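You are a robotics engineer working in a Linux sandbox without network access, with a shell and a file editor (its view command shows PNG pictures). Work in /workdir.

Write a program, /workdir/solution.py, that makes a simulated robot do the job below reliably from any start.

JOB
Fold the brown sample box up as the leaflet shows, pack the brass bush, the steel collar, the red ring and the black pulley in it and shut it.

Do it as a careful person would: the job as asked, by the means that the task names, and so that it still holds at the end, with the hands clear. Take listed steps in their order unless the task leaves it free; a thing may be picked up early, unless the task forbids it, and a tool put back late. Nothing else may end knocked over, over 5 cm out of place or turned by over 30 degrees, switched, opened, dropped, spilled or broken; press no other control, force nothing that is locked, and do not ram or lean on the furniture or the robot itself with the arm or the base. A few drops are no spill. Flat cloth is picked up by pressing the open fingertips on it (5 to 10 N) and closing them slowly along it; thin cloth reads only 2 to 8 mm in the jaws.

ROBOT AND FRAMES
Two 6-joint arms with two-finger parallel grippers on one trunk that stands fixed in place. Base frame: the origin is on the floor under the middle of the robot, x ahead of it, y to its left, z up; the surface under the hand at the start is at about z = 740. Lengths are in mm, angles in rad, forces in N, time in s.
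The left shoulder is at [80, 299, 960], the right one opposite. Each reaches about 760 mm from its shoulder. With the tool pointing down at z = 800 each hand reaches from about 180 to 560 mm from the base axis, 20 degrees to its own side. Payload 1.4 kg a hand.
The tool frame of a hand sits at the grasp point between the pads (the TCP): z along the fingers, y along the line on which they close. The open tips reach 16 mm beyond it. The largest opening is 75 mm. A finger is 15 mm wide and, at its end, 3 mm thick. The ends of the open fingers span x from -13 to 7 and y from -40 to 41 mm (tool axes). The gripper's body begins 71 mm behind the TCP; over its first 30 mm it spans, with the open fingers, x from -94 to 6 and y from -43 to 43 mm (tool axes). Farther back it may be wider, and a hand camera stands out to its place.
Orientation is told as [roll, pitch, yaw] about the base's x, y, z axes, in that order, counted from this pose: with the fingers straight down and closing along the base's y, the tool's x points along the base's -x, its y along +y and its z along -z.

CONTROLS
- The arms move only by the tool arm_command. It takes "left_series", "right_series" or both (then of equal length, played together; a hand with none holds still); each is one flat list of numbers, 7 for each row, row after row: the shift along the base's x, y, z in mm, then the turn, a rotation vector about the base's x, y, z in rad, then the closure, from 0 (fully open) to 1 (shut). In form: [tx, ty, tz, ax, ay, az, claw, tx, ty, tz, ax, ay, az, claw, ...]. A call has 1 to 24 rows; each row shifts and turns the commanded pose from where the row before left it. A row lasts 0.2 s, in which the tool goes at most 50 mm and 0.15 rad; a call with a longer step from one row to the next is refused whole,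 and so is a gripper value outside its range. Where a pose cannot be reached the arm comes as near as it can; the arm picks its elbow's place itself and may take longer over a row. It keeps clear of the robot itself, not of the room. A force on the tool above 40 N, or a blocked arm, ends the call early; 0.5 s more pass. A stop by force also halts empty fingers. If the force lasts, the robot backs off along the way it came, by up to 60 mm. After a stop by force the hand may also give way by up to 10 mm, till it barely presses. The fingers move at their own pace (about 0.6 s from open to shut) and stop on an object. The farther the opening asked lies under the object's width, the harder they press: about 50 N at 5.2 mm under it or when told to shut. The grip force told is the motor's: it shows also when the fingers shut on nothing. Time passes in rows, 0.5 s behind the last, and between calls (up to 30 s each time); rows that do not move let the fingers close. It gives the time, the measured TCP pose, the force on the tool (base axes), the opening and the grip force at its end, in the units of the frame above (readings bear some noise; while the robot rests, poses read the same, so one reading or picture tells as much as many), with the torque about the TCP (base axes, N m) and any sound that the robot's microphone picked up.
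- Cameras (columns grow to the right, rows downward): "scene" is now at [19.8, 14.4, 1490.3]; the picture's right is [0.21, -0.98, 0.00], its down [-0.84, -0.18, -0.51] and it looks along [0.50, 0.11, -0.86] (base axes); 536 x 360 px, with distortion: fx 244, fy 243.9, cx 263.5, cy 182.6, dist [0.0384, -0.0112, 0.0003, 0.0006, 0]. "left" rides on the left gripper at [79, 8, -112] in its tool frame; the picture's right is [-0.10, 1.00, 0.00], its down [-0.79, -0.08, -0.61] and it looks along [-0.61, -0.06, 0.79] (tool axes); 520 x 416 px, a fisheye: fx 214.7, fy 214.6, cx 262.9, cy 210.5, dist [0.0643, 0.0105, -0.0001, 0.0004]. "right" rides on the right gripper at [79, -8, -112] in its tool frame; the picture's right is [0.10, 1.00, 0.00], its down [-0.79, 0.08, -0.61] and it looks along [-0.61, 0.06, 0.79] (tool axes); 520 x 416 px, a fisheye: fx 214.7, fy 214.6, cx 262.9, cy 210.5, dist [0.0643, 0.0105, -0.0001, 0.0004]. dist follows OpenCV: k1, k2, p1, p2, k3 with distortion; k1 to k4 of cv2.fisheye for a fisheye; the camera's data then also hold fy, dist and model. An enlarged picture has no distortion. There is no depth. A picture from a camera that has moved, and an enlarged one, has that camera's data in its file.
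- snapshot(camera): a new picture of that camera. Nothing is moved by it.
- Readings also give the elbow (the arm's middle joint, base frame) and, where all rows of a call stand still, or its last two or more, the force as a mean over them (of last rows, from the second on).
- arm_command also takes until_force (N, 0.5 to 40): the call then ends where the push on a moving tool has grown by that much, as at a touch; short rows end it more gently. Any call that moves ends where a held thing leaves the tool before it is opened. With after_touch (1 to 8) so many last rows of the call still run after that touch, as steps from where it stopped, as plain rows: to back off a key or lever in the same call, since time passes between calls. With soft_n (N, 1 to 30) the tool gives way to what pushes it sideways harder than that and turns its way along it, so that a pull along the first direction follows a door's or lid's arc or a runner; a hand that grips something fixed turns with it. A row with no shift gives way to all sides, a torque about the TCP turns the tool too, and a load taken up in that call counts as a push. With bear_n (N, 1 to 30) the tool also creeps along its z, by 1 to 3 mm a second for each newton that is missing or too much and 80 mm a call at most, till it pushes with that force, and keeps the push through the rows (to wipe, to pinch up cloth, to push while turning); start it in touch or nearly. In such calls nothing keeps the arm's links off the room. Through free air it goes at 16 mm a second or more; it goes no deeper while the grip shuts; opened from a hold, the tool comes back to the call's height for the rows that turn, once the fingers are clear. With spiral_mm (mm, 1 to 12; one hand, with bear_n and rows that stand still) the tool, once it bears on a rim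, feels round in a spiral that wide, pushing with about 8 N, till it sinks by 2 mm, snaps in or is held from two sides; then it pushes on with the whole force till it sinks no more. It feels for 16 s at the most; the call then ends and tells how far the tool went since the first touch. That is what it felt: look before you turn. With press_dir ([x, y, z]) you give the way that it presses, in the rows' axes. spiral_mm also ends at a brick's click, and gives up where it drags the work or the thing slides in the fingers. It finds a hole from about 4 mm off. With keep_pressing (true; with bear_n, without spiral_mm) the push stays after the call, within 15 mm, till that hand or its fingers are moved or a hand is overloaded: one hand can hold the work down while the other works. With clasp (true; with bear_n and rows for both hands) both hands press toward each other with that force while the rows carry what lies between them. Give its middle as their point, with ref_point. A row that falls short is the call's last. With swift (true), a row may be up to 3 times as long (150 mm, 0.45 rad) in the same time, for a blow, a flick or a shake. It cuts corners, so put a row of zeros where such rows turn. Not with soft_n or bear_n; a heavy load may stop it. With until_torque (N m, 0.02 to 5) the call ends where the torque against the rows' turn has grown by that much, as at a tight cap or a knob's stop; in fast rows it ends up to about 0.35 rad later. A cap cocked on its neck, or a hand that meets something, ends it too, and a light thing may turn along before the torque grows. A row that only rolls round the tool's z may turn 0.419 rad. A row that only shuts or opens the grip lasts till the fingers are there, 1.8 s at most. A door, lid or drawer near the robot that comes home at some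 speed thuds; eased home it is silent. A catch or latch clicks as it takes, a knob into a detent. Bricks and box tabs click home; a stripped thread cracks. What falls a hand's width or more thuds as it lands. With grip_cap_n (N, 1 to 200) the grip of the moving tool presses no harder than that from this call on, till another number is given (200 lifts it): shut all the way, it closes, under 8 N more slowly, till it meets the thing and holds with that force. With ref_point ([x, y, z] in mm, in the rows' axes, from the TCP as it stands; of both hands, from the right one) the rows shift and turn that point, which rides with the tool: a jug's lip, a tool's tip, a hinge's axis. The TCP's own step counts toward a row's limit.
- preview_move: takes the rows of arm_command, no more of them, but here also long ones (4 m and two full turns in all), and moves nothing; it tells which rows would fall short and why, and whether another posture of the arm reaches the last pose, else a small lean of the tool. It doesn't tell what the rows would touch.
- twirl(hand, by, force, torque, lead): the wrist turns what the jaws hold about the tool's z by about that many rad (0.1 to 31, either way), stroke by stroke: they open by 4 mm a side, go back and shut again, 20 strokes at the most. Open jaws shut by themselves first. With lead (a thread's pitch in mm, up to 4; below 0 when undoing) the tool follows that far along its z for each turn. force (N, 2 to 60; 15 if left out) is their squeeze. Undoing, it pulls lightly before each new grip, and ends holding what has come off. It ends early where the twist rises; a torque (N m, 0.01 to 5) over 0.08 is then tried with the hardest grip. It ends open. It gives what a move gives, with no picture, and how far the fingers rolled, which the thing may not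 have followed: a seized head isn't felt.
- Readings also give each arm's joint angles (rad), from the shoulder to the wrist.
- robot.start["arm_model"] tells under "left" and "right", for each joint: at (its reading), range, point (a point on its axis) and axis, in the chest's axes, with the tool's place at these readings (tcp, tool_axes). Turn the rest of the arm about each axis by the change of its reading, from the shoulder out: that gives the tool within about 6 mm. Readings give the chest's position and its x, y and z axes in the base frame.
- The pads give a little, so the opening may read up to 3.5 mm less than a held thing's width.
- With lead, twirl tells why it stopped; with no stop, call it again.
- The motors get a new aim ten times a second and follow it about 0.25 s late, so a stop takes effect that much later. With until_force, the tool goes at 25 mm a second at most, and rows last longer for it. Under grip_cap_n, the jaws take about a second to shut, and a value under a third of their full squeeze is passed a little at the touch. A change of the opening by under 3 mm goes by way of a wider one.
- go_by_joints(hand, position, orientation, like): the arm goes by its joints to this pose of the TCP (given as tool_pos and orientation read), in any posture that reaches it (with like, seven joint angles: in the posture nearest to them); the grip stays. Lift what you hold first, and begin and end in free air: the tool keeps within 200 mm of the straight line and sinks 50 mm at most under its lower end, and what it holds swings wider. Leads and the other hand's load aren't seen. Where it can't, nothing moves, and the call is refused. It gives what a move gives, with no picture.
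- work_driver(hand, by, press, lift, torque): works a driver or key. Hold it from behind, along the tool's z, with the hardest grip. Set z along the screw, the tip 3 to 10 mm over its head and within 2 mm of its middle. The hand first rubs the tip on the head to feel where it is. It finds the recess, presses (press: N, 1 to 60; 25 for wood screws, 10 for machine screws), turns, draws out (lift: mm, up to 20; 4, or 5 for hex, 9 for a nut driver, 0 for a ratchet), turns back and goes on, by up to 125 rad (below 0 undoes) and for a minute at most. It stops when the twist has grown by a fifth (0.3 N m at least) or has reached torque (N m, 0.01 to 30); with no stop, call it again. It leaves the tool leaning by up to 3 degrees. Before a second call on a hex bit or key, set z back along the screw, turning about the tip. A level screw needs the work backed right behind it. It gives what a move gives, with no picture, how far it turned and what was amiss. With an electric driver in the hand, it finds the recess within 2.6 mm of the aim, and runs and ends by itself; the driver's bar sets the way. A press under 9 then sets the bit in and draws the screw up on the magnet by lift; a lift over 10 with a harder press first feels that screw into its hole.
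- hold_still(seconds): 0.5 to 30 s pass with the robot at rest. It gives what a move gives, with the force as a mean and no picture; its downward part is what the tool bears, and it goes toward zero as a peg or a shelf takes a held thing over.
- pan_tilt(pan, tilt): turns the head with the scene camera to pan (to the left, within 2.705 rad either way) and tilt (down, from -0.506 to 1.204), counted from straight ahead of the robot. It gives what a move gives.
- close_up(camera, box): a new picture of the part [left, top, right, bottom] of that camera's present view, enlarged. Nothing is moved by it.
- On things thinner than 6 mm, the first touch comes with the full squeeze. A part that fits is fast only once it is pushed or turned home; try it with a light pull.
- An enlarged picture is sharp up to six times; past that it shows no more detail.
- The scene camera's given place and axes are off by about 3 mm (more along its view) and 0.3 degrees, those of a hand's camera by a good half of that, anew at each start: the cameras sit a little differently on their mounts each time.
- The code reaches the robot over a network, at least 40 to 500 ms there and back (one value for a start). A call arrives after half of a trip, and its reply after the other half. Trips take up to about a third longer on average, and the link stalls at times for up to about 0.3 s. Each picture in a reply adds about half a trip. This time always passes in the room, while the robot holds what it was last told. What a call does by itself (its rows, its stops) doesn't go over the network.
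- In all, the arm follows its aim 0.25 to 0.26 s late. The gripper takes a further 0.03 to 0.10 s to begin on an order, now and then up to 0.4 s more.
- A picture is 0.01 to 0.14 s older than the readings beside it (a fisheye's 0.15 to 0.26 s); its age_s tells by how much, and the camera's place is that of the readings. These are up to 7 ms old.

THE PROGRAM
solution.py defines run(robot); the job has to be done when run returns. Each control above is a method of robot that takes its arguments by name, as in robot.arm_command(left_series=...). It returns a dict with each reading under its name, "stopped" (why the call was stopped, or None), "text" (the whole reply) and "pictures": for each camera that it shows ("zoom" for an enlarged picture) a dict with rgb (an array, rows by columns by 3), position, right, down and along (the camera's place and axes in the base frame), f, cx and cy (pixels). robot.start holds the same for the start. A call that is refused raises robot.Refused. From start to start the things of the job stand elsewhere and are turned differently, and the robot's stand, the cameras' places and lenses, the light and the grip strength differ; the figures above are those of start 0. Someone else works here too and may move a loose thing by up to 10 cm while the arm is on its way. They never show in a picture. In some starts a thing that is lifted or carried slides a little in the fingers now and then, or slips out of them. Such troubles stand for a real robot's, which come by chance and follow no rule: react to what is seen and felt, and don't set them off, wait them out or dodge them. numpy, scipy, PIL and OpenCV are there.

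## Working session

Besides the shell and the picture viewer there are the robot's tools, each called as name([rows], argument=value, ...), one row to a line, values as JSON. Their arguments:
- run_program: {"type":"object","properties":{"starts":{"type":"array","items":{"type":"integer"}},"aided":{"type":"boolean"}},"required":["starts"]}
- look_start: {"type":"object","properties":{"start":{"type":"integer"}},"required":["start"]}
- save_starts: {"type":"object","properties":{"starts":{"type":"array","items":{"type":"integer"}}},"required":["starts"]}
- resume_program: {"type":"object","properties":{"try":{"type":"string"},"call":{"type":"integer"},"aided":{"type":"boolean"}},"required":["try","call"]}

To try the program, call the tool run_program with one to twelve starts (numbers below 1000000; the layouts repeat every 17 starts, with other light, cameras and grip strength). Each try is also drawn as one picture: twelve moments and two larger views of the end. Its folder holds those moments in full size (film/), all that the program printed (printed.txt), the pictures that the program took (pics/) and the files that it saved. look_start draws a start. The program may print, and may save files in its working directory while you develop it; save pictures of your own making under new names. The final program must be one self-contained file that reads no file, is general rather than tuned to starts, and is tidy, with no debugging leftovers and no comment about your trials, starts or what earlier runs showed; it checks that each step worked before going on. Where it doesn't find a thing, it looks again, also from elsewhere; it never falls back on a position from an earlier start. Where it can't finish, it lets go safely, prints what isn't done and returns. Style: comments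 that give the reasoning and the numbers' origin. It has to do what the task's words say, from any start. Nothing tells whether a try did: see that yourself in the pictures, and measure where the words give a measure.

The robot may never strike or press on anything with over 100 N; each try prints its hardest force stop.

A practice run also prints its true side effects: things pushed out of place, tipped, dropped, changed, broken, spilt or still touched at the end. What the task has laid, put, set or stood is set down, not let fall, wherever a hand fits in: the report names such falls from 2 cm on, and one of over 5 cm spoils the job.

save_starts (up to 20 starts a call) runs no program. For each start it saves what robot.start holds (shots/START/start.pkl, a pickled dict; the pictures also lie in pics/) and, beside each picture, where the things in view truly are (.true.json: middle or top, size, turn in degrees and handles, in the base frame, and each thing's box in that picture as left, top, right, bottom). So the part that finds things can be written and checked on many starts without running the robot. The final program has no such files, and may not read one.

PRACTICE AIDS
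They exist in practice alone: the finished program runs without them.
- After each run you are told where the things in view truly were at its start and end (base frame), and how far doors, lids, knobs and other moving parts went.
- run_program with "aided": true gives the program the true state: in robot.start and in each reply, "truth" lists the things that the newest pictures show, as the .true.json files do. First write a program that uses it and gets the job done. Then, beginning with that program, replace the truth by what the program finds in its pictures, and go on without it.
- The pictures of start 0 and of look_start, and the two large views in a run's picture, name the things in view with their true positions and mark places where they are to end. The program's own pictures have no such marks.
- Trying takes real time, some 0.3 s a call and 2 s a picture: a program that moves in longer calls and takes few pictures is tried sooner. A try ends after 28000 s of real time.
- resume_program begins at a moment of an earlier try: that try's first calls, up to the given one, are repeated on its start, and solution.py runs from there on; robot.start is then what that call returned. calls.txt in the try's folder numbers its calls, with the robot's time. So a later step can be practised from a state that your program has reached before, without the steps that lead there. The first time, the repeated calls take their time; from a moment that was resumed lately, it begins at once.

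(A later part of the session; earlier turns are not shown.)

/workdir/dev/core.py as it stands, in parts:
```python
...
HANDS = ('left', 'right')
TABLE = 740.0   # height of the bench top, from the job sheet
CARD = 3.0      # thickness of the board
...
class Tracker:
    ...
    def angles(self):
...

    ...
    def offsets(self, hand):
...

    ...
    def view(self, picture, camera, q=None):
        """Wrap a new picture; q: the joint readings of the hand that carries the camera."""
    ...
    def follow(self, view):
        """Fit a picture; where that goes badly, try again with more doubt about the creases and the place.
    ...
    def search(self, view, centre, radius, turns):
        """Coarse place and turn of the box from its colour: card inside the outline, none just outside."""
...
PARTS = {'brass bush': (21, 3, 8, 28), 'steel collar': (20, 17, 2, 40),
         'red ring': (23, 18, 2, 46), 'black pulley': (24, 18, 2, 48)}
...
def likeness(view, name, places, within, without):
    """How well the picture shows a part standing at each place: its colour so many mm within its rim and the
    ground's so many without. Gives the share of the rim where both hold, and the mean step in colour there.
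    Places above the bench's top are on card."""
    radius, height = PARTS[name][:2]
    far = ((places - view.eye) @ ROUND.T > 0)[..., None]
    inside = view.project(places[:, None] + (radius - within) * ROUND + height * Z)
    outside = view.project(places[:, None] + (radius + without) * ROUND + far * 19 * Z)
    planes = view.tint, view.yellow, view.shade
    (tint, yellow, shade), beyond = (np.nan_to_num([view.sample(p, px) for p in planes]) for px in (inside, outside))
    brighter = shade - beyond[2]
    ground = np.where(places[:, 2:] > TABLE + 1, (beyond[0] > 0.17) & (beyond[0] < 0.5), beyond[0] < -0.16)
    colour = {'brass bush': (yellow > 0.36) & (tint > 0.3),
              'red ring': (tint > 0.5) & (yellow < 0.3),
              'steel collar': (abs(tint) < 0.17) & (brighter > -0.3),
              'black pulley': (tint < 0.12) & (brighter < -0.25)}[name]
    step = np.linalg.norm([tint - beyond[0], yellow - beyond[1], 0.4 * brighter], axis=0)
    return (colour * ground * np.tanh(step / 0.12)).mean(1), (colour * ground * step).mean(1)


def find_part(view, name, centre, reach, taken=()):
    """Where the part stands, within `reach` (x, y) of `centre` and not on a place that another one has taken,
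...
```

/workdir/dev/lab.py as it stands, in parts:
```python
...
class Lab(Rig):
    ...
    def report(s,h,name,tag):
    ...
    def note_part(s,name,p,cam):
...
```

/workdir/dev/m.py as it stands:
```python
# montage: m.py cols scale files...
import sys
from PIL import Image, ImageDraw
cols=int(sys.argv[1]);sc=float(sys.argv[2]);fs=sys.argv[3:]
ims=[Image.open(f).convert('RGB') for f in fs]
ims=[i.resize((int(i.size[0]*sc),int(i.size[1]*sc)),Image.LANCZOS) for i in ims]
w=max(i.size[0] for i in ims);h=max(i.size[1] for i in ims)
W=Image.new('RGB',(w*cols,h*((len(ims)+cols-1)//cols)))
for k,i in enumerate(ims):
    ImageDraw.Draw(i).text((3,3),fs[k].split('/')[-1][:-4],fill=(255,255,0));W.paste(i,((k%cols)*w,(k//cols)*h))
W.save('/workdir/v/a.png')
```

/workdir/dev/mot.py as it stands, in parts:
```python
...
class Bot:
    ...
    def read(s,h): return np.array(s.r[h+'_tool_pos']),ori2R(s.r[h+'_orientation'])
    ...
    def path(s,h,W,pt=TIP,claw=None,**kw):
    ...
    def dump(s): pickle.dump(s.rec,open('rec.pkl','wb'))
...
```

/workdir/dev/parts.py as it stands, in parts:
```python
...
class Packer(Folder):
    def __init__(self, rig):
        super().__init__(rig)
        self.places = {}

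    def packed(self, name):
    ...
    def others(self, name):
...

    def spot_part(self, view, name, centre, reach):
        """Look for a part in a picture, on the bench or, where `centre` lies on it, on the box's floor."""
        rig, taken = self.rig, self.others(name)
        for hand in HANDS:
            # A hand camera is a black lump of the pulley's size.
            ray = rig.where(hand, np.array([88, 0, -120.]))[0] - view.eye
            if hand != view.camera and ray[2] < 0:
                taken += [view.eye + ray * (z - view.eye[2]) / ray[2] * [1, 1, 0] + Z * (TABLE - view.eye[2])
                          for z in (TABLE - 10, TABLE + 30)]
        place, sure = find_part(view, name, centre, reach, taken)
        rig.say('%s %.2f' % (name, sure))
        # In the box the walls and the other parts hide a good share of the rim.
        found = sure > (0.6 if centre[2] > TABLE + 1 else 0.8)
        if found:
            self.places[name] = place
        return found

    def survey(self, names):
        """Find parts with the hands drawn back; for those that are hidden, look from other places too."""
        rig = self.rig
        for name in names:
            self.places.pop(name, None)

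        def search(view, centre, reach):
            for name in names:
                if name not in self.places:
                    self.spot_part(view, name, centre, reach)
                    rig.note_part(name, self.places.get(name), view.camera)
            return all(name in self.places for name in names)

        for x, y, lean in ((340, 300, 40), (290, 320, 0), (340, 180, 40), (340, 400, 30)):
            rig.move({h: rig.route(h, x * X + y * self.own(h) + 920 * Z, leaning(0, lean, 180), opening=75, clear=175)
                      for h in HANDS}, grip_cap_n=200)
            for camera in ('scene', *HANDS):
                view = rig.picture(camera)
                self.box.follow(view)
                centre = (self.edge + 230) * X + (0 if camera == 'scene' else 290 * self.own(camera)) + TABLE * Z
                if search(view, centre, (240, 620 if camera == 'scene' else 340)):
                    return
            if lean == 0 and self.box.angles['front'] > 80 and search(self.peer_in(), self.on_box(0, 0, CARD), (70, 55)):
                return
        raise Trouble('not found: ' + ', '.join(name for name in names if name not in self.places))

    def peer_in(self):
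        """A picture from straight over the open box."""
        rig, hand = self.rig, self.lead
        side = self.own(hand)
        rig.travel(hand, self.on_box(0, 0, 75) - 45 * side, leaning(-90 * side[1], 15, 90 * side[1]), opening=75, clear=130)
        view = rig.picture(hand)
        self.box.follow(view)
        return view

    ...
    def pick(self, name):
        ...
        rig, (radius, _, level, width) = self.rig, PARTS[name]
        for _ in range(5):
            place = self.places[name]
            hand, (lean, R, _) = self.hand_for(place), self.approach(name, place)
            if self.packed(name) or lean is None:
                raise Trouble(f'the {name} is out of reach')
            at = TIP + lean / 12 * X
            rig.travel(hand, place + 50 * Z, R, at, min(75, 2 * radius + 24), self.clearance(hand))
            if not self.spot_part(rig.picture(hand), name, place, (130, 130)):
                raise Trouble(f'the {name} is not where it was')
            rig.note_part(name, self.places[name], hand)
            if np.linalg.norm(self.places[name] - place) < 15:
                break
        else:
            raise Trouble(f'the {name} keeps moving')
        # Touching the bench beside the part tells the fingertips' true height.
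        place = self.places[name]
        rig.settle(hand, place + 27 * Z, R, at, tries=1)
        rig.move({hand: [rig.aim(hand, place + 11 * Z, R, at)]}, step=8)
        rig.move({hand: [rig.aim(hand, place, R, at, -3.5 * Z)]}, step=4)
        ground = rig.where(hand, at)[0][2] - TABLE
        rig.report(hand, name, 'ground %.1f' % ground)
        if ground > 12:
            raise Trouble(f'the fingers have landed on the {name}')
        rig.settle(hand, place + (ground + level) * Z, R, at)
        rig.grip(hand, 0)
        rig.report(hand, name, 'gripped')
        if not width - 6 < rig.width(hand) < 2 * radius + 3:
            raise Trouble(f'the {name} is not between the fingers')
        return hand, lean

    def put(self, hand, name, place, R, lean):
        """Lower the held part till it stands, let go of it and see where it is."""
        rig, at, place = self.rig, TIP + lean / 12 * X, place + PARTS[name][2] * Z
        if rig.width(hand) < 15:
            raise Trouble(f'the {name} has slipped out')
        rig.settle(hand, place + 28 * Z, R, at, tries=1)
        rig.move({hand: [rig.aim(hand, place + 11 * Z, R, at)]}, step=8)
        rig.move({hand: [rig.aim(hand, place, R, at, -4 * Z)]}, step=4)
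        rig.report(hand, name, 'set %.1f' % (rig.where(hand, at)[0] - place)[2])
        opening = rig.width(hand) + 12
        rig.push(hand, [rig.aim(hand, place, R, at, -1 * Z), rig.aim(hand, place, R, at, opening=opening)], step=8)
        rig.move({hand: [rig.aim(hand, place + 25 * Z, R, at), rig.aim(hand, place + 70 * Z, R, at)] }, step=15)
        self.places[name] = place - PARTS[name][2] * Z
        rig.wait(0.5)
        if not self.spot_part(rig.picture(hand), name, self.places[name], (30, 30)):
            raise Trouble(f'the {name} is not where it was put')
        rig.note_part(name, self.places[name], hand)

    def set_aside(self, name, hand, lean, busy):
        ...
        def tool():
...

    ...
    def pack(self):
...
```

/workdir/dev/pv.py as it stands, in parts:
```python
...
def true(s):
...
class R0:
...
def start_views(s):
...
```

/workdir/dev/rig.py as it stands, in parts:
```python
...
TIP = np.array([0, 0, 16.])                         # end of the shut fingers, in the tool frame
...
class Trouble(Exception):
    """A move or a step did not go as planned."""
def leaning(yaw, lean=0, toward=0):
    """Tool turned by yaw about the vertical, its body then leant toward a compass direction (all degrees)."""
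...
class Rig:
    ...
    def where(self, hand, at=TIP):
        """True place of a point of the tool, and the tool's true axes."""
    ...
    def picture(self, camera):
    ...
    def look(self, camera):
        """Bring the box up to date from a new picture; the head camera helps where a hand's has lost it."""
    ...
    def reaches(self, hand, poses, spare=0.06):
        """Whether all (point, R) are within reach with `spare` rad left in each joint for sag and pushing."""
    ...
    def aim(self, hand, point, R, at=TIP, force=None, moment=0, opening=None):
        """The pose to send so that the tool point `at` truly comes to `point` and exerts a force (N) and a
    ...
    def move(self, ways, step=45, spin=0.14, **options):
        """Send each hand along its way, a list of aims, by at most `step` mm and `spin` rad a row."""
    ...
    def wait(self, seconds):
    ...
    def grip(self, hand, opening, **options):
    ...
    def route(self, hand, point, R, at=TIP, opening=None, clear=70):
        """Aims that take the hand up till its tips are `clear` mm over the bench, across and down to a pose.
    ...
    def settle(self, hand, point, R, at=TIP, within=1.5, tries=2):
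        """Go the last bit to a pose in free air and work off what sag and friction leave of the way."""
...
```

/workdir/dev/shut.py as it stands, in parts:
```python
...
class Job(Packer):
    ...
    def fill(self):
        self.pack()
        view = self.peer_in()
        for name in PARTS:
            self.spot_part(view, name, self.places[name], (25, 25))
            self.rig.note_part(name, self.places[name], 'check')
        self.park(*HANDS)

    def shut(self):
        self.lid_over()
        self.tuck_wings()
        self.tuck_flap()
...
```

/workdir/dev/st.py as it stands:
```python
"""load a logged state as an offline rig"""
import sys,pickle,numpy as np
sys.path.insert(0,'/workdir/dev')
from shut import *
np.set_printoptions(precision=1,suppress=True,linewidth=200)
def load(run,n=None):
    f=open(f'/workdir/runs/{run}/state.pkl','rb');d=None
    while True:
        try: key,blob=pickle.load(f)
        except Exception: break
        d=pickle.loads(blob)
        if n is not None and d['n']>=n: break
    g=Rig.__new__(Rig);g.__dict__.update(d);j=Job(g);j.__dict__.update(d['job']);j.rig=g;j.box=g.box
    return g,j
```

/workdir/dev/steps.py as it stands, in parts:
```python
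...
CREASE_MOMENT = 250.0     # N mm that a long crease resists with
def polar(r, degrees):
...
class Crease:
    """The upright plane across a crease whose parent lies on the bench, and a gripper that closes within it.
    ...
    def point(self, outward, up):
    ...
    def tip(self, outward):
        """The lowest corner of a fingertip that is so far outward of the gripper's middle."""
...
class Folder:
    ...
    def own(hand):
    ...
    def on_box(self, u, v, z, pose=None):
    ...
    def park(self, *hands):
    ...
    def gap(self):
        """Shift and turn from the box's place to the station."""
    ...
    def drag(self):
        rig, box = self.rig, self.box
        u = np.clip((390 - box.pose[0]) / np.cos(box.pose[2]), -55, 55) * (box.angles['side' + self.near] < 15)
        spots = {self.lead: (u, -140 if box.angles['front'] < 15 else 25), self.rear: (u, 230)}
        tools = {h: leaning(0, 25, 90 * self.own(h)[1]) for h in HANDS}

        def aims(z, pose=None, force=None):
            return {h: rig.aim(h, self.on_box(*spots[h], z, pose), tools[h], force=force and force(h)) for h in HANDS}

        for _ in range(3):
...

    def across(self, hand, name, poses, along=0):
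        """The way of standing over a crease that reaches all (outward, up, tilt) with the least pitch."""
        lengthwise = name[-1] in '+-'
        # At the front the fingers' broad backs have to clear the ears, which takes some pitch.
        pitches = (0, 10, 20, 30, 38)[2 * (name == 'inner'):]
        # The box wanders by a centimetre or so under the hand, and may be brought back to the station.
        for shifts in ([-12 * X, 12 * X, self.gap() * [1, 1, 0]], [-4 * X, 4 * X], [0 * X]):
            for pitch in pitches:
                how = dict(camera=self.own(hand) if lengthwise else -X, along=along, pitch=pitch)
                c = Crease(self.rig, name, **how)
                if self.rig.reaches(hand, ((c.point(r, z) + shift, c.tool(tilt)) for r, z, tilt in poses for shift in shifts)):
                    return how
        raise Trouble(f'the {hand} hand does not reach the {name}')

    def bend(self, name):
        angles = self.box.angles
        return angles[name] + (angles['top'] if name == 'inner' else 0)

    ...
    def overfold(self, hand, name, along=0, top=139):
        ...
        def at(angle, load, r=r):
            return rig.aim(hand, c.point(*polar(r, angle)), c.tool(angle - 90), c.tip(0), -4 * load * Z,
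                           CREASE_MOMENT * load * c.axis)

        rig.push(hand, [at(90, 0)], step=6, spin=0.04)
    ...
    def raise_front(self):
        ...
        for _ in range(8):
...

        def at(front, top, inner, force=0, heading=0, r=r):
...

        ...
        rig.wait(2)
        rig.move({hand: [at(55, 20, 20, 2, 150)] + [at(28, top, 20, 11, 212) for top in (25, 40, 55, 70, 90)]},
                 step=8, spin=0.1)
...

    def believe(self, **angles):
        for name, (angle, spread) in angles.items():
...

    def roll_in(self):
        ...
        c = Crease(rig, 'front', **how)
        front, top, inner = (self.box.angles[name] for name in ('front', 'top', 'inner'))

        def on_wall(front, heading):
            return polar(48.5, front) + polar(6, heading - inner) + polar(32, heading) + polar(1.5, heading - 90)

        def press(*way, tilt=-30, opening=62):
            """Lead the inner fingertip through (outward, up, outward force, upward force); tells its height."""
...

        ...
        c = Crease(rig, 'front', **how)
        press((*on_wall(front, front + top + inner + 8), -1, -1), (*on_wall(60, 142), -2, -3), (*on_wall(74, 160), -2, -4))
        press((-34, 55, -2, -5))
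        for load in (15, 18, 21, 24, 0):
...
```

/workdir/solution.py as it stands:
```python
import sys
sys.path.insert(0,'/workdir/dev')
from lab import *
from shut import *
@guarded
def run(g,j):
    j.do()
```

```bash
cd /workdir; head -30 runs/080_start31/log.txt | cut -c1-160; ls runs/080_start31 | head -30; python3 dev/m.py 2 1.3 runs/080_start31/ov002.png runs/080_start31/ov004.png runs/080_start31/ov006.png runs/080_start31/ov008.png; cat dev/pv.py dev/t20.py
```

```text
  !! 0 == sides
  look scene 0.97 255 d0 #2 t6 box 417,72,183 (true 423,72,182 z1 tilt0) 
  !! 2 brass bush 0.40
    2 part brass bush scene None err None true z (10.0, 0)
  !! 2 steel collar 0.71
    2 part steel collar scene None err None true z (8.0, 0)
  !! 2 red ring 0.45
    2 part red ring scene None err None true z (9.0, 0)
  !! 2 black pulley 0.98
    2 part black pulley scene [371.2 367.9   0. ] err [-10.8  -4.1] true z (9.0, 0)
  look left 0.98 183 d0 #3 t6 box 413,75,183 (true 423,72,182 z1 tilt0) 
  !! 3 brass bush 1.00
    3 part brass bush left [524.7 369.3   0. ] err [-12.3   5.3] true z (10.0, 0)
  !! 3 steel collar 0.65
    3 part steel collar left None err None true z (8.0, 0)
  !! 3 red ring 0.00
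    3 part red ring left None err None true z (9.0, 0)
  look right 0.99 179 d0 #4 t6 box 414,75,183 (true 423,72,182 z1 tilt0) 
  !! 4 steel collar 0.75
    4 part steel collar right None err None true z (8.0, 0)
  !! 4 red ring 1.00
    4 part red ring right [ 468.5 -348.9   -0. ] err [-7.5  5.1] true z (9.0, 0)
  look scene 0.97 254 d0 #6 t12 box 414,75,183 (true 423,72,182 z1 tilt0) 
  !! 6 steel collar 0.68
    6 part steel collar scene None err None true z (8.0, 0)
  look left 0.98 218 d0 #7 t12 box 414,75,183 (true 423,72,182 z1 tilt0) 
  !! 7 steel collar 0.65
    7 part steel collar left None err None true z (8.0, 0)
  look right 0.98 209 d0 #8 t12 box 414,75,183 (true 423,72,182 z1 tilt0) 
  !! 8 steel collar 0.79
calls.txt
film
film.png
log.txt
ov002.png
ov003.png
ov004.png
ov006.png
ov007.png
ov008.png
ov010.png
ov011.png
ov012.png
ov014.png
ov015.png
ov016.png
ov018.png
ov019.png
ov020.png
ov022.png
ov023.png
ov024.png
ov026.png
ov027.png
ov028.png
ov030.png
ov031.png
ov032.png
ov034.png
ov035.png
"""all saved views with corrected cameras and the true part places"""
import pickle,glob,json
from steps import *
np.set_printoptions(precision=2,suppress=True,linewidth=200)
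NAMES=('brass bush','black pulley','steel collar','red ring')
def true(s):
    T={}
    for f in glob.glob(f'/workdir/shots/{s}/pics/*.true.json'):
        J=json.load(open(f))
        for t in (J if isinstance(J,list) else J['things']):
            if t['name'] in NAMES: T[t['name']]=np.array(t['centre'])
    return T
class R0:
    def __init__(s,st): s.start=st
def start_views(s):
    g=Rig(R0(pickle.load(open(f'/workdir/shots/{s}/start.pkl','rb'))));j=Folder(g);j.find_box();out=[]
    for c in ('scene','left','right'):
        v=g.box.view(g.reply['pictures'][c],c,g.joints(c) if c in HANDS else None);out.append((f's{s}{c}',v,true(s)))
    return out
def run_views(run):
    s=int(run.split('start')[1]);g=Rig(R0(pickle.load(open(f'/workdir/shots/{s}/start.pkl','rb'))));out=[]
    for f in sorted(glob.glob(f'/workdir/runs/{run}/view*.pkl')):
        data,c,q,x,P,grey,ta=pickle.load(open(f,'rb'));g.box.x,g.box.P,g.box.casts=x,P,grey
        T=true(s);n=int(f[-7:-4])
        if run=='073_start15' and n>4: T['brass bush']=np.array([659,524,750.])
        out.append((f'{run}#{n}{c}',g.box.view(data,c,q),T))
    return out
if __name__=='__main__':
    V=[v for s in range(34) for v in start_views(s)]+[v for s in (3,6,10,15) for v in run_views(f'073_start{s}')]+run_views('078_start5')
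    pickle.dump(V,open('/tmp/pv.pkl','wb'))
from pv import *
import sys
V=pickle.load(open('/tmp/pv.pkl','rb'))
k=int(sys.argv[1])
for tag,v,T in V[k::2]:
    o=tag.ljust(21)
    c=np.array([460,{'t':290 if 'left' in tag else -290,'e':0}[tag[-1]],740.])
    for n in PARTS:
        p,sc=find_part(v,n,c,(270,600 if 'scene' in tag else 340))
        d=(p-T[n])[:2] if n in T else np.ones(2)*99
        o+=f" | {n[-4:]} {sc:.2f} "+(f"{d[0]:4.0f},{d[1]:4.0f}" if np.hypot(*d)<45 else '  ---    ' if sc<0.72 else ' FALSE   ')
    print(o)
```

View /workdir/v/a.png

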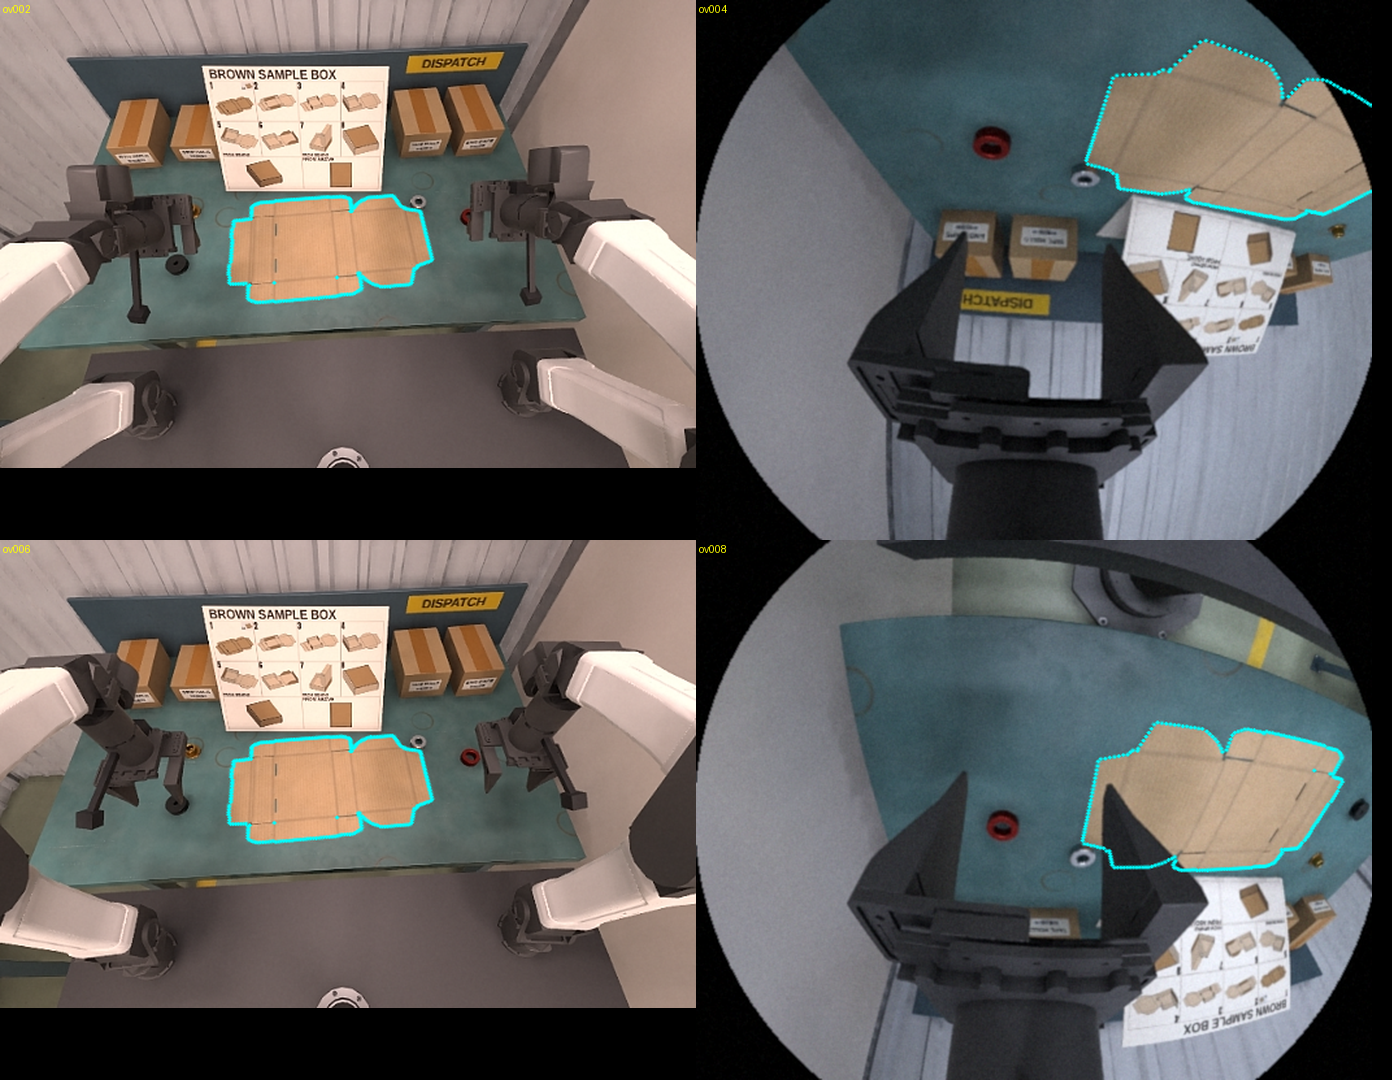

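```bash
cd /workdir; python3 - <<'E'
import re
p='dev/core.py';s=open(p).read()
s=s.replace("""    ground = np.where(places[:, 2:] > TABLE + 1, (beyond[0] > 0.17) & (beyond[0] < 0.5), beyond[0] < -0.16)
""","""    card = (beyond[0] > 0.17) & (beyond[0] < 0.5)
    # A part on the bench may stand close beside the blank; between the two colours lies a blurred seam.
    ground = np.where(places[:, 2:] > TABLE + 1, card, np.maximum(beyond[0] < -0.16, 0.7 * card))
""")
open(p,'w').write(s)
E
cat > dev/t20.py <<'E'
from pv import *
import sys,os
if not os.path.exists('/tmp/pv2.pkl'):
    V=[v for s in range(34) for v in start_views(s)]
    for d in sorted(glob.glob('/workdir/runs/080_start*')):
        s=int(d.split('start')[1]);g=Rig(R0(pickle.load(open(f'/workdir/shots/{s}/start.pkl','rb'))))
        for f in sorted(glob.glob(d+'/view00[2-8].pkl')):
            data,c,q,x,P,casts,ta=pickle.load(open(f,'rb'));g.box.x,g.box.P,g.box.casts=x,P,casts
            T={**true(s),**{n:np.array(ta[n]['centre']) for n in PARTS if n in ta}}
            V.append((f'r{s}#{f[-7:-4]}{c}',g.box.view(data,c,q),T))
    pickle.dump(V,open('/tmp/pv2.pkl','wb'))
V=pickle.load(open('/tmp/pv2.pkl','rb'))
k=int(sys.argv[1]);R=[]
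for tag,v,T in V[k::2]:
    c=np.array([460,{'t':290 if 'left' in tag else -290,'e':0}[tag[-1]],740.])
    for n in PARTS:
        p,sc=find_part(v,n,c,(270,600 if 'scene' in tag else 340))
        d=(p-T[n])[:2] if n in T else np.ones(2)*99
        R.append((tag,n,sc,np.hypot(*d),p))
pickle.dump(R,open(f'/tmp/r{k}.pkl','wb'))
E
cat > dev/t21.py <<'E'
import pickle,numpy as np
R=pickle.load(open('/tmp/r0.pkl','rb'))+pickle.load(open('/tmp/r1.pkl','rb'))
for n in sorted({r[1] for r in R}):
    T=np.array([r[2] for r in R if r[1]==n and r[3]<45]);F=sorted([(round(float(r[2]),2),r[0],r[4][:2].round().tolist()) for r in R if r[1]==n and r[3]>=45],reverse=True)
    print(n,'true',len(T),'>0.8',(T>0.8).sum(),'>0.9',(T>0.9).sum(),'false',F[:4])
print([(r[0],round(float(r[2]),2),round(float(r[3]))) for r in R if r[0].startswith('r31') and 'collar' in r[1]])
E
cd dev; time (python3 t20.py 0; python3 t20.py 1; python3 t21.py)
```

```text
black pulley true 74 >0.8 66 >0.9 60 false [(0.95, 'r21#008scene', [252.0, 437.0]), (0.95, 'r21#002scene', [251.0, 437.0]), (0.94, 's8scene', [351.0, 544.0]), (0.94, 's25scene', [350.0, 472.0])]
brass bush true 79 >0.8 58 >0.9 46 false [(0.52, 'r20#002scene', [737.0, 586.0]), (0.47, 's29scene', [236.0, 286.0]), (0.47, 's12scene', [234.0, 291.0]), (0.39, 's12left', [238.0, 283.0])]
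red ring true 99 >0.8 85 >0.9 78 false [(0.0, 's9left', [190.0, -50.0]), (0.0, 's8left', [190.0, -50.0]), (0.0, 's7left', [190.0, -50.0]), (0.0, 's6scene', [190.0, -600.0])]
steel collar true 69 >0.8 61 >0.9 55 false [(0.8, 's29scene', [300.0, -115.0]), (0.77, 's15scene', [399.0, -171.0]), (0.75, 's11scene', [377.0, -334.0]), (0.74, 's3left', [598.0, 128.0])]
[('r31#003left', 0.64, 511), ('r31#006scene', 0.81, 9), ('r31#008right', 0.93, 11), ('r31#002scene', 0.82, 6), ('r31#004right', 0.91, 9), ('r31#007left', 0.65, 508)]
real	3m28.581s
user	2m55.212s
sys	0m37.869s
```

```bash
cd /workdir/dev; cat > t22.py <<'E'
from st import *
g,j=load('080_start21',160)
print(g.box.pose,deg(g.box.offsets('left')),j.edge,j.station)
for top in (139,133):
  for dx in (0,-10,-20,-30):
    o=[]
    for pitch in (0,10,20,30,38):
        c=Crease(g,'side+',Y,25,pitch)
        o.append(''.join('.x'[not g.reaches('left',[(c.point(r,z)+dx*X,c.tool(t))])] for r,z,t in [(25,60,0),(-15,15,top-90)]))
    print(top,dx,o)
E
python3 t22.py
```

```text
[392.1 133.2   3.1] [ 0.6  0.2  0.5 -2.3  1.   1.5] 190.0 [385.  125.    3.1]
139 0 ['.x', '.x', '.x', '.x', '.x']
139 -10 ['.x', '.x', '.x', '.x', '..']
139 -20 ['.x', '.x', '.x', '..', '..']
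139 -30 ['.x', '.x', '..', '..', '..']
133 0 ['.x', '.x', '..', '..', '..']
133 -10 ['.x', '..', '..', '..', '..']
133 -20 ['..', '..', '..', '..', '..']
133 -30 ['..', '..', '..', '..', '..']
```

```bash
cd /workdir; for d in runs/078* runs/080*; do grep -A1 -E "^ +[0-9]+ over " $d/log.txt | grep -v '^--' | paste - - | python3 -c "
import sys,re
for l in sys.stdin:
    a,b=l.split('\t');n=a.split()[2];ab={'side+':'s+','side-':'s-','wing+':'w+','wing-':'w-','flap':'fl'}[n]
    m=re.search(re.escape(ab)+r'=([\d.]+)',a);r=re.search(re.escape(ab)+r'=\d+\((\d+)\)',b)
    print(ab,m and m.group(1),r and r.group(1),end=' | ')
"; done; echo; grep -hE "==|END" runs/078_start2/log.txt | cut -c1-100; grep -hE "look" runs/078_start2/log.txt | awk '{print $5,$6}' | tr '\n' ' ' | cut -c1-1500
```

```text
s+ 137.4 78 | s- 138.5 78 | w+ 100.7 56 | w+ 139.1 79 | w- 139.8 79 | fl 139.0 79 | s+ 138.2 79 | s- 138.5 80 | s+ 138.8 79 | s- 139.1 79 | w+ 139.5 79 | w- 140.9 80 | fl 139.6 79 | s- 138.1 79 | s+ 137.3 78 | s- 138.5 78 | w+ 139.3 79 | w- 140.2 80 | fl 140.3 80 | 
  !! 0 == bring
  !! 67 == sides
  !! 163 == ears
  !! 216 == raise_front
  !! 261 == roll_in
  !! 291 == wings
  !! 447 == lift_lid
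  !! 471 == raise_back
  !! 486 == centre_box
  !! 490 == fill
  !! 553 == lid_over
  !! 569 == tuck_wings
  !! 578 == tuck_flap
END #590 t987 box 385,11,172 (true 394,15,172 z1 tilt0) fr=89(90) to=60(79) in=117(100) ba=91(90) li
d0 #2 d0 #3 d0 #4 d0 #6 d0 #55 d0 #56 d0 #60 d0 #62 d0 #64 d0 #67 d0 #69 d0 #80 d0 #82 d0 #100 d0 #102 d0 #114 d0 #116 d0 #128 d0 #130 d0 #148 d0 #150 d0 #163 d0 #165 d0 #170 d0 #180 d0 #182 d0 #192 d0 #194 d0 #204 d133 #206 d0 #216 d0 #218 d0 #231 d0 #233 d0 #244 d133 #246 d0 #261 d0 #263 d0 #291 d0 #295 d0 #306 d0 #308 d0 #325 d0 #327 d0 #341 d0 #343 d0 #353 d0 #355 d0 #366 d0 #368 d0 #385 d0 #387 d0 #399 d133 #401 d133 #413 d133 #415 d133 #432 d49 #434 d133 #447 d133 #449 d0 #456 d0 #471 d0 #486 d0 #490 d0 #492 d0 #493 d0 #494 d0 #504 d0 #523 d133 #543 d0 #555 d0 #557 d0 #566 d0 #572 d0 #578 d0 #585 d0 #589 
```

```bash
cd /workdir; python3 - <<'E'
def sub(p,a,b,n=1):
    s=open(p).read();assert s.count(a)>=1,(p,a);assert n==0 or s.count(a)==n,(p,a,s.count(a));open(p,'w').write(s.replace(a,b))
import builtins;open('dev/ed.py','w').write('''def sub(p,a,b,n=1):
    p='/workdir/dev/'+p;s=open(p).read();assert s.count(a)==n,(p,a,s.count(a));open(p,'w').write(s.replace(a,b))
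def between(p,a,b,new):
    p='/workdir/dev/'+p;s=open(p).read();i=s.index(a);k=s.index(b,i) if b else len(s);open(p,'w').write(s[:i]+new+s[k:])
''')
E
cd dev; python3 - <<'E'
from ed import *
# shortfalls
sub('rig.py',"""            short = np.array(re.findall(r'short by ([\\d.]+) mm and ([\\d.]+) rad', reply['text']) or [[0, 0]], float)
            if reply['stopped'] or (short.max(0) > [2, 0.12]).any():""","""            # Aims lie beyond their poses by the load's worth, and ways through the air have room to spare.
            short = np.array(re.findall(r'short by ([\\d.]+) mm and ([\\d.]+) rad', reply['text']) or [[0, 0]], float)
            if reply['stopped'] or (short.max(0) > [25 if step > 30 else 8, 0.15]).any():""")
# drag spots
sub('steps.py',"""        spots = {self.lead: (u, -140 if box.angles['front'] < 15 else 25), self.rear: (u, 230)}
""","""        # The hand cameras point at the robot and would meet its body from fingertips nearer than x = 295.
        spots = {h: next(((u, v) for v in row if self.on_box(u, v, 0)[0] > 295), (u, row[-1])) for h, row in (
            (self.lead, (-140, -105) if box.angles['front'] < 15 else (25,)), (self.rear, (230, 200, 170)))}
""")
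between('steps.py',"    def across(","    def bend(",'''    def across(self, hand, name, poses, along=0):
        """The way of standing over a crease that reaches all (outward, up, tilt) with the least pitch."""
        lengthwise = name[-1] in '+-'
        # At the front the fingers' broad backs have to clear the ears, which takes some pitch.
        pitches = (0, 10, 20, 30, 38)[2 * (name == 'inner'):]
        # The box wanders by a centimetre or so under the hand, and may be brought back to the station.
        for shifts, spare in (([-12 * X, 12 * X, self.gap() * [1, 1, 0]], 0.06), ([-4 * X, 4 * X], 0.06),
                              ([0 * X], 0.04), ([0 * X], 0.01)):
            for pitch in pitches:
                how = dict(camera=self.own(hand) if lengthwise else -X, along=along, pitch=pitch)
                c = Crease(self.rig, name, **how)
                if self.rig.reaches(hand, ((c.point(r, z) + shift, c.tool(tilt))
                                           for r, z, tilt in poses for shift in shifts), spare):
                    return how
        raise Trouble(f'the {hand} hand does not reach the {name}')

''')
sub('steps.py',"""        rig = self.rig
        how = self.across(hand, name, [(25, 60, 0), (-15, 15, top - 90)], along)
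        r = self.take_hold""","""        rig = self.rig
        # The wrist bends only so far away from the robot. Where it runs out, the box is drawn nearer meanwhile.
        for nearer in (0, 15, 30, 45):
            try:
                how = self.across(hand, name, [(25, 60, 0), (nearer - 15, 15, top - 90)], along)
                break
            except Trouble:
                if nearer == 45 or name[-1] != self.near:
                    raise
        r = self.take_hold""")
sub('steps.py',"""            return rig.aim(hand, c.point(*polar(r, angle)), c.tool(angle - 90), c.tip(0), -4 * load * Z,
                           CREASE_MOMENT * load * c.axis)
""","""            point = c.point(*polar(r, angle)) + nearer * (angle - 90) / (top - 90) * c.out
            return rig.aim(hand, point, c.tool(angle - 90), c.tip(0), -4 * load * Z, CREASE_MOMENT * load * c.axis)
""")
# parts
sub('parts.py',"""        self.places = {}
""","""        self.places, self.phantoms = {}, []
""")
between('parts.py',"    def spot_part(","    def peer_in(",'''    def sighting(self, view, name, centre, reach, ruled_out=()):
        """Where a picture shows a part, on the bench or, where `centre` lies on it, on the box's floor;
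        and by how much it is surer of that than it has to be."""
        rig, taken = self.rig, [*self.others(name), *ruled_out]
        for hand in HANDS:
            # A hand camera is a black lump of the pulley's size.
            ray = rig.where(hand, np.array([88, 0, -120.]))[0] - view.eye
            if hand != view.camera and ray[2] < 0:
                taken += [view.eye + ray * (z - view.eye[2]) / ray[2] * [1, 1, 0] + Z * (TABLE - view.eye[2])
                          for z in (TABLE - 10, TABLE + 30)]
        place, sure = find_part(view, name, centre, reach, taken)
        rig.say('%s %s %.2f' % (name, view.camera, sure))
        # In the box the walls and the other parts hide a good share of the rim.
        return place, sure - (0.6 if centre[2] > TABLE + 1 else 0.78)

    def spot_part(self, view, name, centre, reach):
        place, surplus = self.sighting(view, name, centre, reach)
        if surplus > 0:
            self.places[name] = place
        self.rig.note_part(name, place if surplus > 0 else None, view.camera)
        return surplus > 0

    def survey(self, names):
        """Find parts with the hands drawn back; for those that are hidden, look from other places too."""
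        rig, best = self.rig, {name: 0 for name in names}
        for name in names:
            self.places.pop(name, None)
        for x, y, lean in ((340, 300, 40), (290, 320, 0), (340, 180, 40), (340, 400, 30)):
            rig.move({h: rig.route(h, x * X + y * self.own(h) + 920 * Z, leaning(0, lean, 180), opening=75, clear=175)
                      for h in HANDS}, grip_cap_n=200)
            for camera in ('scene', *HANDS):
                view = rig.picture(camera)
                self.box.follow(view)
                centre = (self.edge + 230) * X + (0 if camera == 'scene' else 290 * self.own(camera)) + TABLE * Z
                for name in names:
                    if best[name] < 0.15:
                        place, surplus = self.sighting(view, name, centre, (240, 620 if camera == 'scene' else 340),
                                                       [place for other, place in self.phantoms if other == name])
                        if surplus > best[name]:
                            self.places[name], best[name] = place, surplus
                            rig.note_part(name, place, camera)
                if min(best.values()) > 0.15:
                    break
            if lean == 0 and self.box.angles['front'] > 80:
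                view = self.peer_in()
                for name in names:
                    if name not in self.places:
                        self.spot_part(view, name, self.on_box(0, 0, CARD), (70, 55))
            if all(name in self.places for name in names):
                return
        self.phantoms = []
        raise Trouble('not found: ' + ', '.join(name for name in names if name not in self.places))

''')
sub('parts.py',"""                raise Trouble(f'the {name} is not where it was')
            rig.note_part(name, self.places[name], hand)
""","""                self.phantoms.append((name, place))
                raise Trouble(f'the {name} is not where it was')
""")
sub('parts.py',"""            if not self.spot_part(rig.picture(hand), name, place, (130, 130)):""","""            view = rig.picture(hand)
            if not self.spot_part(view, name, place, (130, 130)):""")
sub('parts.py',"""        if ground > 12:
            raise Trouble(f'the fingers have landed on the {name}')
        rig.settle(hand, place + (ground + level) * Z, R, at)
""","""        if ground > 19:
            raise Trouble(f'the fingers have landed on the {name}')
        # By as much as the bench is higher than the hand took it to be, the part is up its line of sight.
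        place = place + (view.eye - place) * ground / (view.eye[2] - TABLE)
        rig.settle(hand, place + level * Z, R, at)
""")
sub('parts.py',"""            raise Trouble(f'the {name} is not where it was put')
        rig.note_part(name, self.places[name], hand)
""","""            raise Trouble(f'the {name} is not where it was put')
""")
sub('shut.py',"""        self.pack()
        view = self.peer_in()
        for name in PARTS:
            self.spot_part(view, name, self.places[name], (25, 25))
            self.rig.note_part(name, self.places[name], 'check')
        self.park(*HANDS)
""","""        self.pack()
        self.park(self.rear)
        view = self.peer_in()
        missing = [name for name in PARTS if not self.spot_part(view, name, self.places[name], (25, 25))]
        self.park(self.lead)
        if missing:
            self.survey(missing)
            if not all(map(self.packed, PARTS)):
                raise Trouble('not in the box: ' + ', '.join(missing))
""")
E
grep -n "steel collar 0" /workdir/runs/080_start2[59]/log.txt | head -40
```

```text
/workdir/runs/080_start25/log.txt:5:  !! 2 steel collar 0.92
/workdir/runs/080_start25/log.txt:72:  !! 59 steel collar 0.92
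/workdir/runs/080_start25/log.txt:114:  !! 97 steel collar 0.05
/workdir/runs/080_start25/log.txt:117:  !! 100 steel collar 0.92
/workdir/runs/080_start25/log.txt:119:  !! 102 steel collar 0.05
/workdir/runs/080_start25/log.txt:122:  !! 105 steel collar 0.93
/workdir/runs/080_start25/log.txt:124:  !! 107 steel collar 0.09
/workdir/runs/080_start25/log.txt:127:  !! 110 steel collar 0.92
/workdir/runs/080_start25/log.txt:129:  !! 112 steel collar 0.98
/workdir/runs/080_start25/log.txt:134:  !! 126 steel collar 0.91
/workdir/runs/080_start25/log.txt:160:  !! 145 steel collar 0.62
/workdir/runs/080_start25/log.txt:167:  !! 146 steel collar 0.61
/workdir/runs/080_start25/log.txt:172:  !! 147 steel collar 0.98
/workdir/runs/080_start25/log.txt:545:  !! 815 steel collar 0.00
/workdir/runs/080_start25/log.txt:548:  !! 818 steel collar 0.69
/workdir/runs/080_start25/log.txt:551:  !! 819 steel collar 0.64
/workdir/runs/080_start25/log.txt:554:  !! 820 steel collar 0.98
/workdir/runs/080_start25/log.txt:556:  !! 822 steel collar 0.00
/workdir/runs/080_start25/log.txt:559:  !! 825 steel collar 0.64
/workdir/runs/080_start25/log.txt:562:  !! 826 steel collar 0.65
/workdir/runs/080_start25/log.txt:565:  !! 827 steel collar 0.98
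/workdir/runs/080_start25/log.txt:567:  !! 829 steel collar 0.00
/workdir/runs/080_start25/log.txt:570:  !! 832 steel collar 0.68
/workdir/runs/080_start25/log.txt:573:  !! 833 steel collar 0.64
/workdir/runs/080_start25/log.txt:576:  !! 834 steel collar 0.98
/workdir/runs/080_start25/log.txt:578:  !! 836 steel collar 0.00
/workdir/runs/080_start25/log.txt:581:  !! 839 steel collar 0.64
/workdir/runs/080_start25/log.txt:584:  !! 840 steel collar 0.64
/workdir/runs/080_start25/log.txt:587:  !! 841 steel collar 0.97
/workdir/runs/080_start25/log.txt:589:  !! 843 steel collar 0.00
/workdir/runs/080_start25/log.txt:592:  !! 846 steel collar 0.66
/workdir/runs/080_start25/log.txt:595:  !! 847 steel collar 0.64
/workdir/runs/080_start25/log.txt:598:  !! 848 steel collar 0.98
/workdir/runs/080_start25/log.txt:600:  !! 850 steel collar 0.00
/workdir/runs/080_start25/log.txt:603:  !! 853 steel collar 0.64
/workdir/runs/080_start25/log.txt:606:  !! 854 steel collar 0.65
/workdir/runs/080_start25/log.txt:609:  !! 855 steel collar 0.98
/workdir/runs/080_start25/log.txt:611:  !! 857 steel collar 0.00
/workdir/runs/080_start25/log.txt:614:  !! 860 steel collar 0.64
/workdir/runs/080_start25/log.txt:617:  !! 861 steel collar 0.65
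```

```bash
cd /workdir/dev; python3 - <<'E'
from ed import *
between('steps.py',"        rig.move({hand: [at(55, 20, 20, 2, 150)]","    def believe(",'''        # The two creases beside the top strip would share a fold by chance. A push along the front wall, which
        # the wall bears as a strut, loads the outer one more, so that it takes all. The hand keeps its tilt
        # while it lays the wall back, and learns on the way how hard the wall pushes up against it.
        extra = 0
        for front, strut in ((72, 14), (58, 14), (44, 13), (30, 11), (16, 10), (14, 10)):
            force = polar(-strut, front) + polar(9.5 - front / 10 + extra, front - 90)
            rig.move({hand: [at(front, 120 - front, 18, np.hypot(*force), deg(np.arctan2(force[1], force[0])))] * 2},
                     step=8, spin=0.1)
            crease = rig.where(hand, TIP + r * Z)[0] - c.point(*polar(6, 120))
            reached = deg(np.arctan2(crease[2], crease @ c.out))
            rig.report(hand, 'front', 'top %.0f %.0f %.1f' % (front, reached, extra))
            extra += np.clip(0.2 * (reached - front), -2, 2)
        rig.wait(3)
        rig.report(hand, 'front', 'top held')
        rig.move({hand: [at(22, 85, 15, 4, 240), at(30, 62, 14)]}, step=12)
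        rig.grip(hand, 45)
        rig.move({hand: [at(30, 62, 14, r=75)]}, step=20)
        self.believe(front=(30, 10), top=(62, 10), inner=(12, 2))
        rig.look(hand)

''')
sub('steps.py',"""        press((*on_wall(front, front + top + inner + 8), -1, -1), (*on_wall(60, 142), -2, -3), (*on_wall(74, 160), -2, -4))
""","""        front, top, inner = (self.box.angles[name] for name in ('front', 'top', 'inner'))
        for f, bend in np.linspace((front, top + inner + 4), (74, 96), 5):
            press((*on_wall(f, f + bend), *polar(1 + (f - front) / 15, f + bend + 105)))
""")
E
cd ..; sed -i 's/j.do()/j.front()/' solution.py; cat solution.py
```

```text
import sys
sys.path.insert(0,'/workdir/dev')
from lab import *
from shut import *
@guarded
def run(g,j):
    j.front()
```

resume_program(try="080_start28", call=309, aided=true)

```text
start 28: the program ran to its end; ended at 657 s after 43 calls; force stops 0; side effects: sample box inner is still touched; sample box lid is still touched; picture: runs/081_start28/film.png
truly, at the start (base frame, mm): brown sample box middle [439.0, -64.0, 741.0], turned 21.0 degrees; brass bush middle [475.0, 361.0, 750.0], turned -2.0 degrees; brown sample box inside top [438.0, -62.0, 743.0], turned 21.0 degrees; steel collar middle [533.0, -351.0, 748.0], turned -146.0 degrees; red ring middle [325.0, -337.0, 749.0], turned 52.0 degrees; black pulley middle [552.0, 215.0, 749.0], turned -129.0 degrees; brown sample box lid flap middle [338.0, 205.0, 741.0], turned to 0.0 degrees (shut 90.0, open 0.0); brown sample box lid middle [370.0, 120.0, 741.0], turned to 0.0 degrees (shut 90.0, open 0.0); brown sample box left front ear middle [367.0, -201.0, 741.0], turned to -0.0 degrees (shut 90.0, open 0.0); brown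 sample box right lid wing middle [467.0, 160.0, 741.0], turned to 0.0 degrees (shut 90.0, open 0.0); brown sample box left lid wing middle [270.0, 86.0, 741.0], turned to 0.0 degrees (shut 90.0, open 0.0)
truly, at the end (base frame, mm): brown sample box middle [389.0, -124.0, 741.0], turned -1.0 degrees; brass bush middle [475.0, 361.0, 750.0], turned -2.0 degrees; brown sample box inside top [389.0, -122.0, 743.0], turned -1.0 degrees; steel collar middle [277.0, -374.0, 748.0], turned 140.0 degrees; red ring middle [375.0, -421.0, 749.0], turned 37.0 degrees; black pulley middle [380.0, 343.0, 749.0], turned -112.0 degrees; brown sample box wall top middle [387.0, -207.0, 790.0], turned to 83.5 degrees (shut 90.0, open 0.0); brown sample box front wall middle [387.0, -205.0, 765.0], turned to 78.8 degrees (shut 90.0, open 0.0); brown sample box inner wall middle [388.0, -180.0, 787.0], turned to 26.7 degrees (shut 90.0, open 0.0); brown sample box lid flap middle [394.0, 163.0, 741.0], turned to 0.2 degrees (shut 90.0, open 0.0); brown sample box lid middle [393.0, 72.0, 741.0], turned to -0.0 degrees (shut 90.0, open 0.0); brown sample box left front ear middle [325.0, -194.0, 766.0], turned to 93.0 degrees (shut 90.0, open 0.0); brown sample box right front ear middle [450.0, -189.0, 764.0], turned to 107.9 degrees (shut 90.0, open 0.0); brown sample box left lid wing middle [287.0, 77.0, 742.0], turned to 0.3 degrees (shut 90.0, open 0.0); brown sample box left side middle [297.0, -122.0, 766.0], turned to 89.8 degrees (shut 90.0, open 0.0); brown sample box right lid wing middle [498.0, 73.0, 742.0], turned to 0.2 degrees (shut 90.0, open 0.0)
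truly, parts that move: brown sample box lid flap turns from 90 (shut) to 0 (open) degrees: 0 at the start, 0 to 0.2 on the way, 0.2 at the end; brown sample box lid turns from 90 (shut) to 0 (open) degrees: 0 at the start, 0 to 1.5 on the way, -0 at the end; brown sample box left front ear turns from 90 (shut) to 0 (open) degrees: -0 at the start, -5 to 137.1 on the way, 93 at the end; brown sample box right lid wing turns from 90 (shut) to 0 (open) degrees: 0 at the start, 0 to 0.2 on the way, 0.2 at the end; brown sample box left lid wing turns from 90 (shut) to 0 (open) degrees: 0 at the start, 0 to 0.4 on the way, 0.3 at the end; brown sample box inner wall turns from 90 (shut) to 0 (open) degrees: 0 at the start, 0 to 38.4 on the way, 26.7 at the end; brown sample box wall top turns from 90 (shut) to 0 (open) degrees: -0 at the start, -0.2 to 112.5 on the way, 83.5 at the end; brown sample box left side turns from 90 (shut) to 0 (open) degrees: 0 at the start, 0 to 138.1 on the way, 89.8 at the end
```

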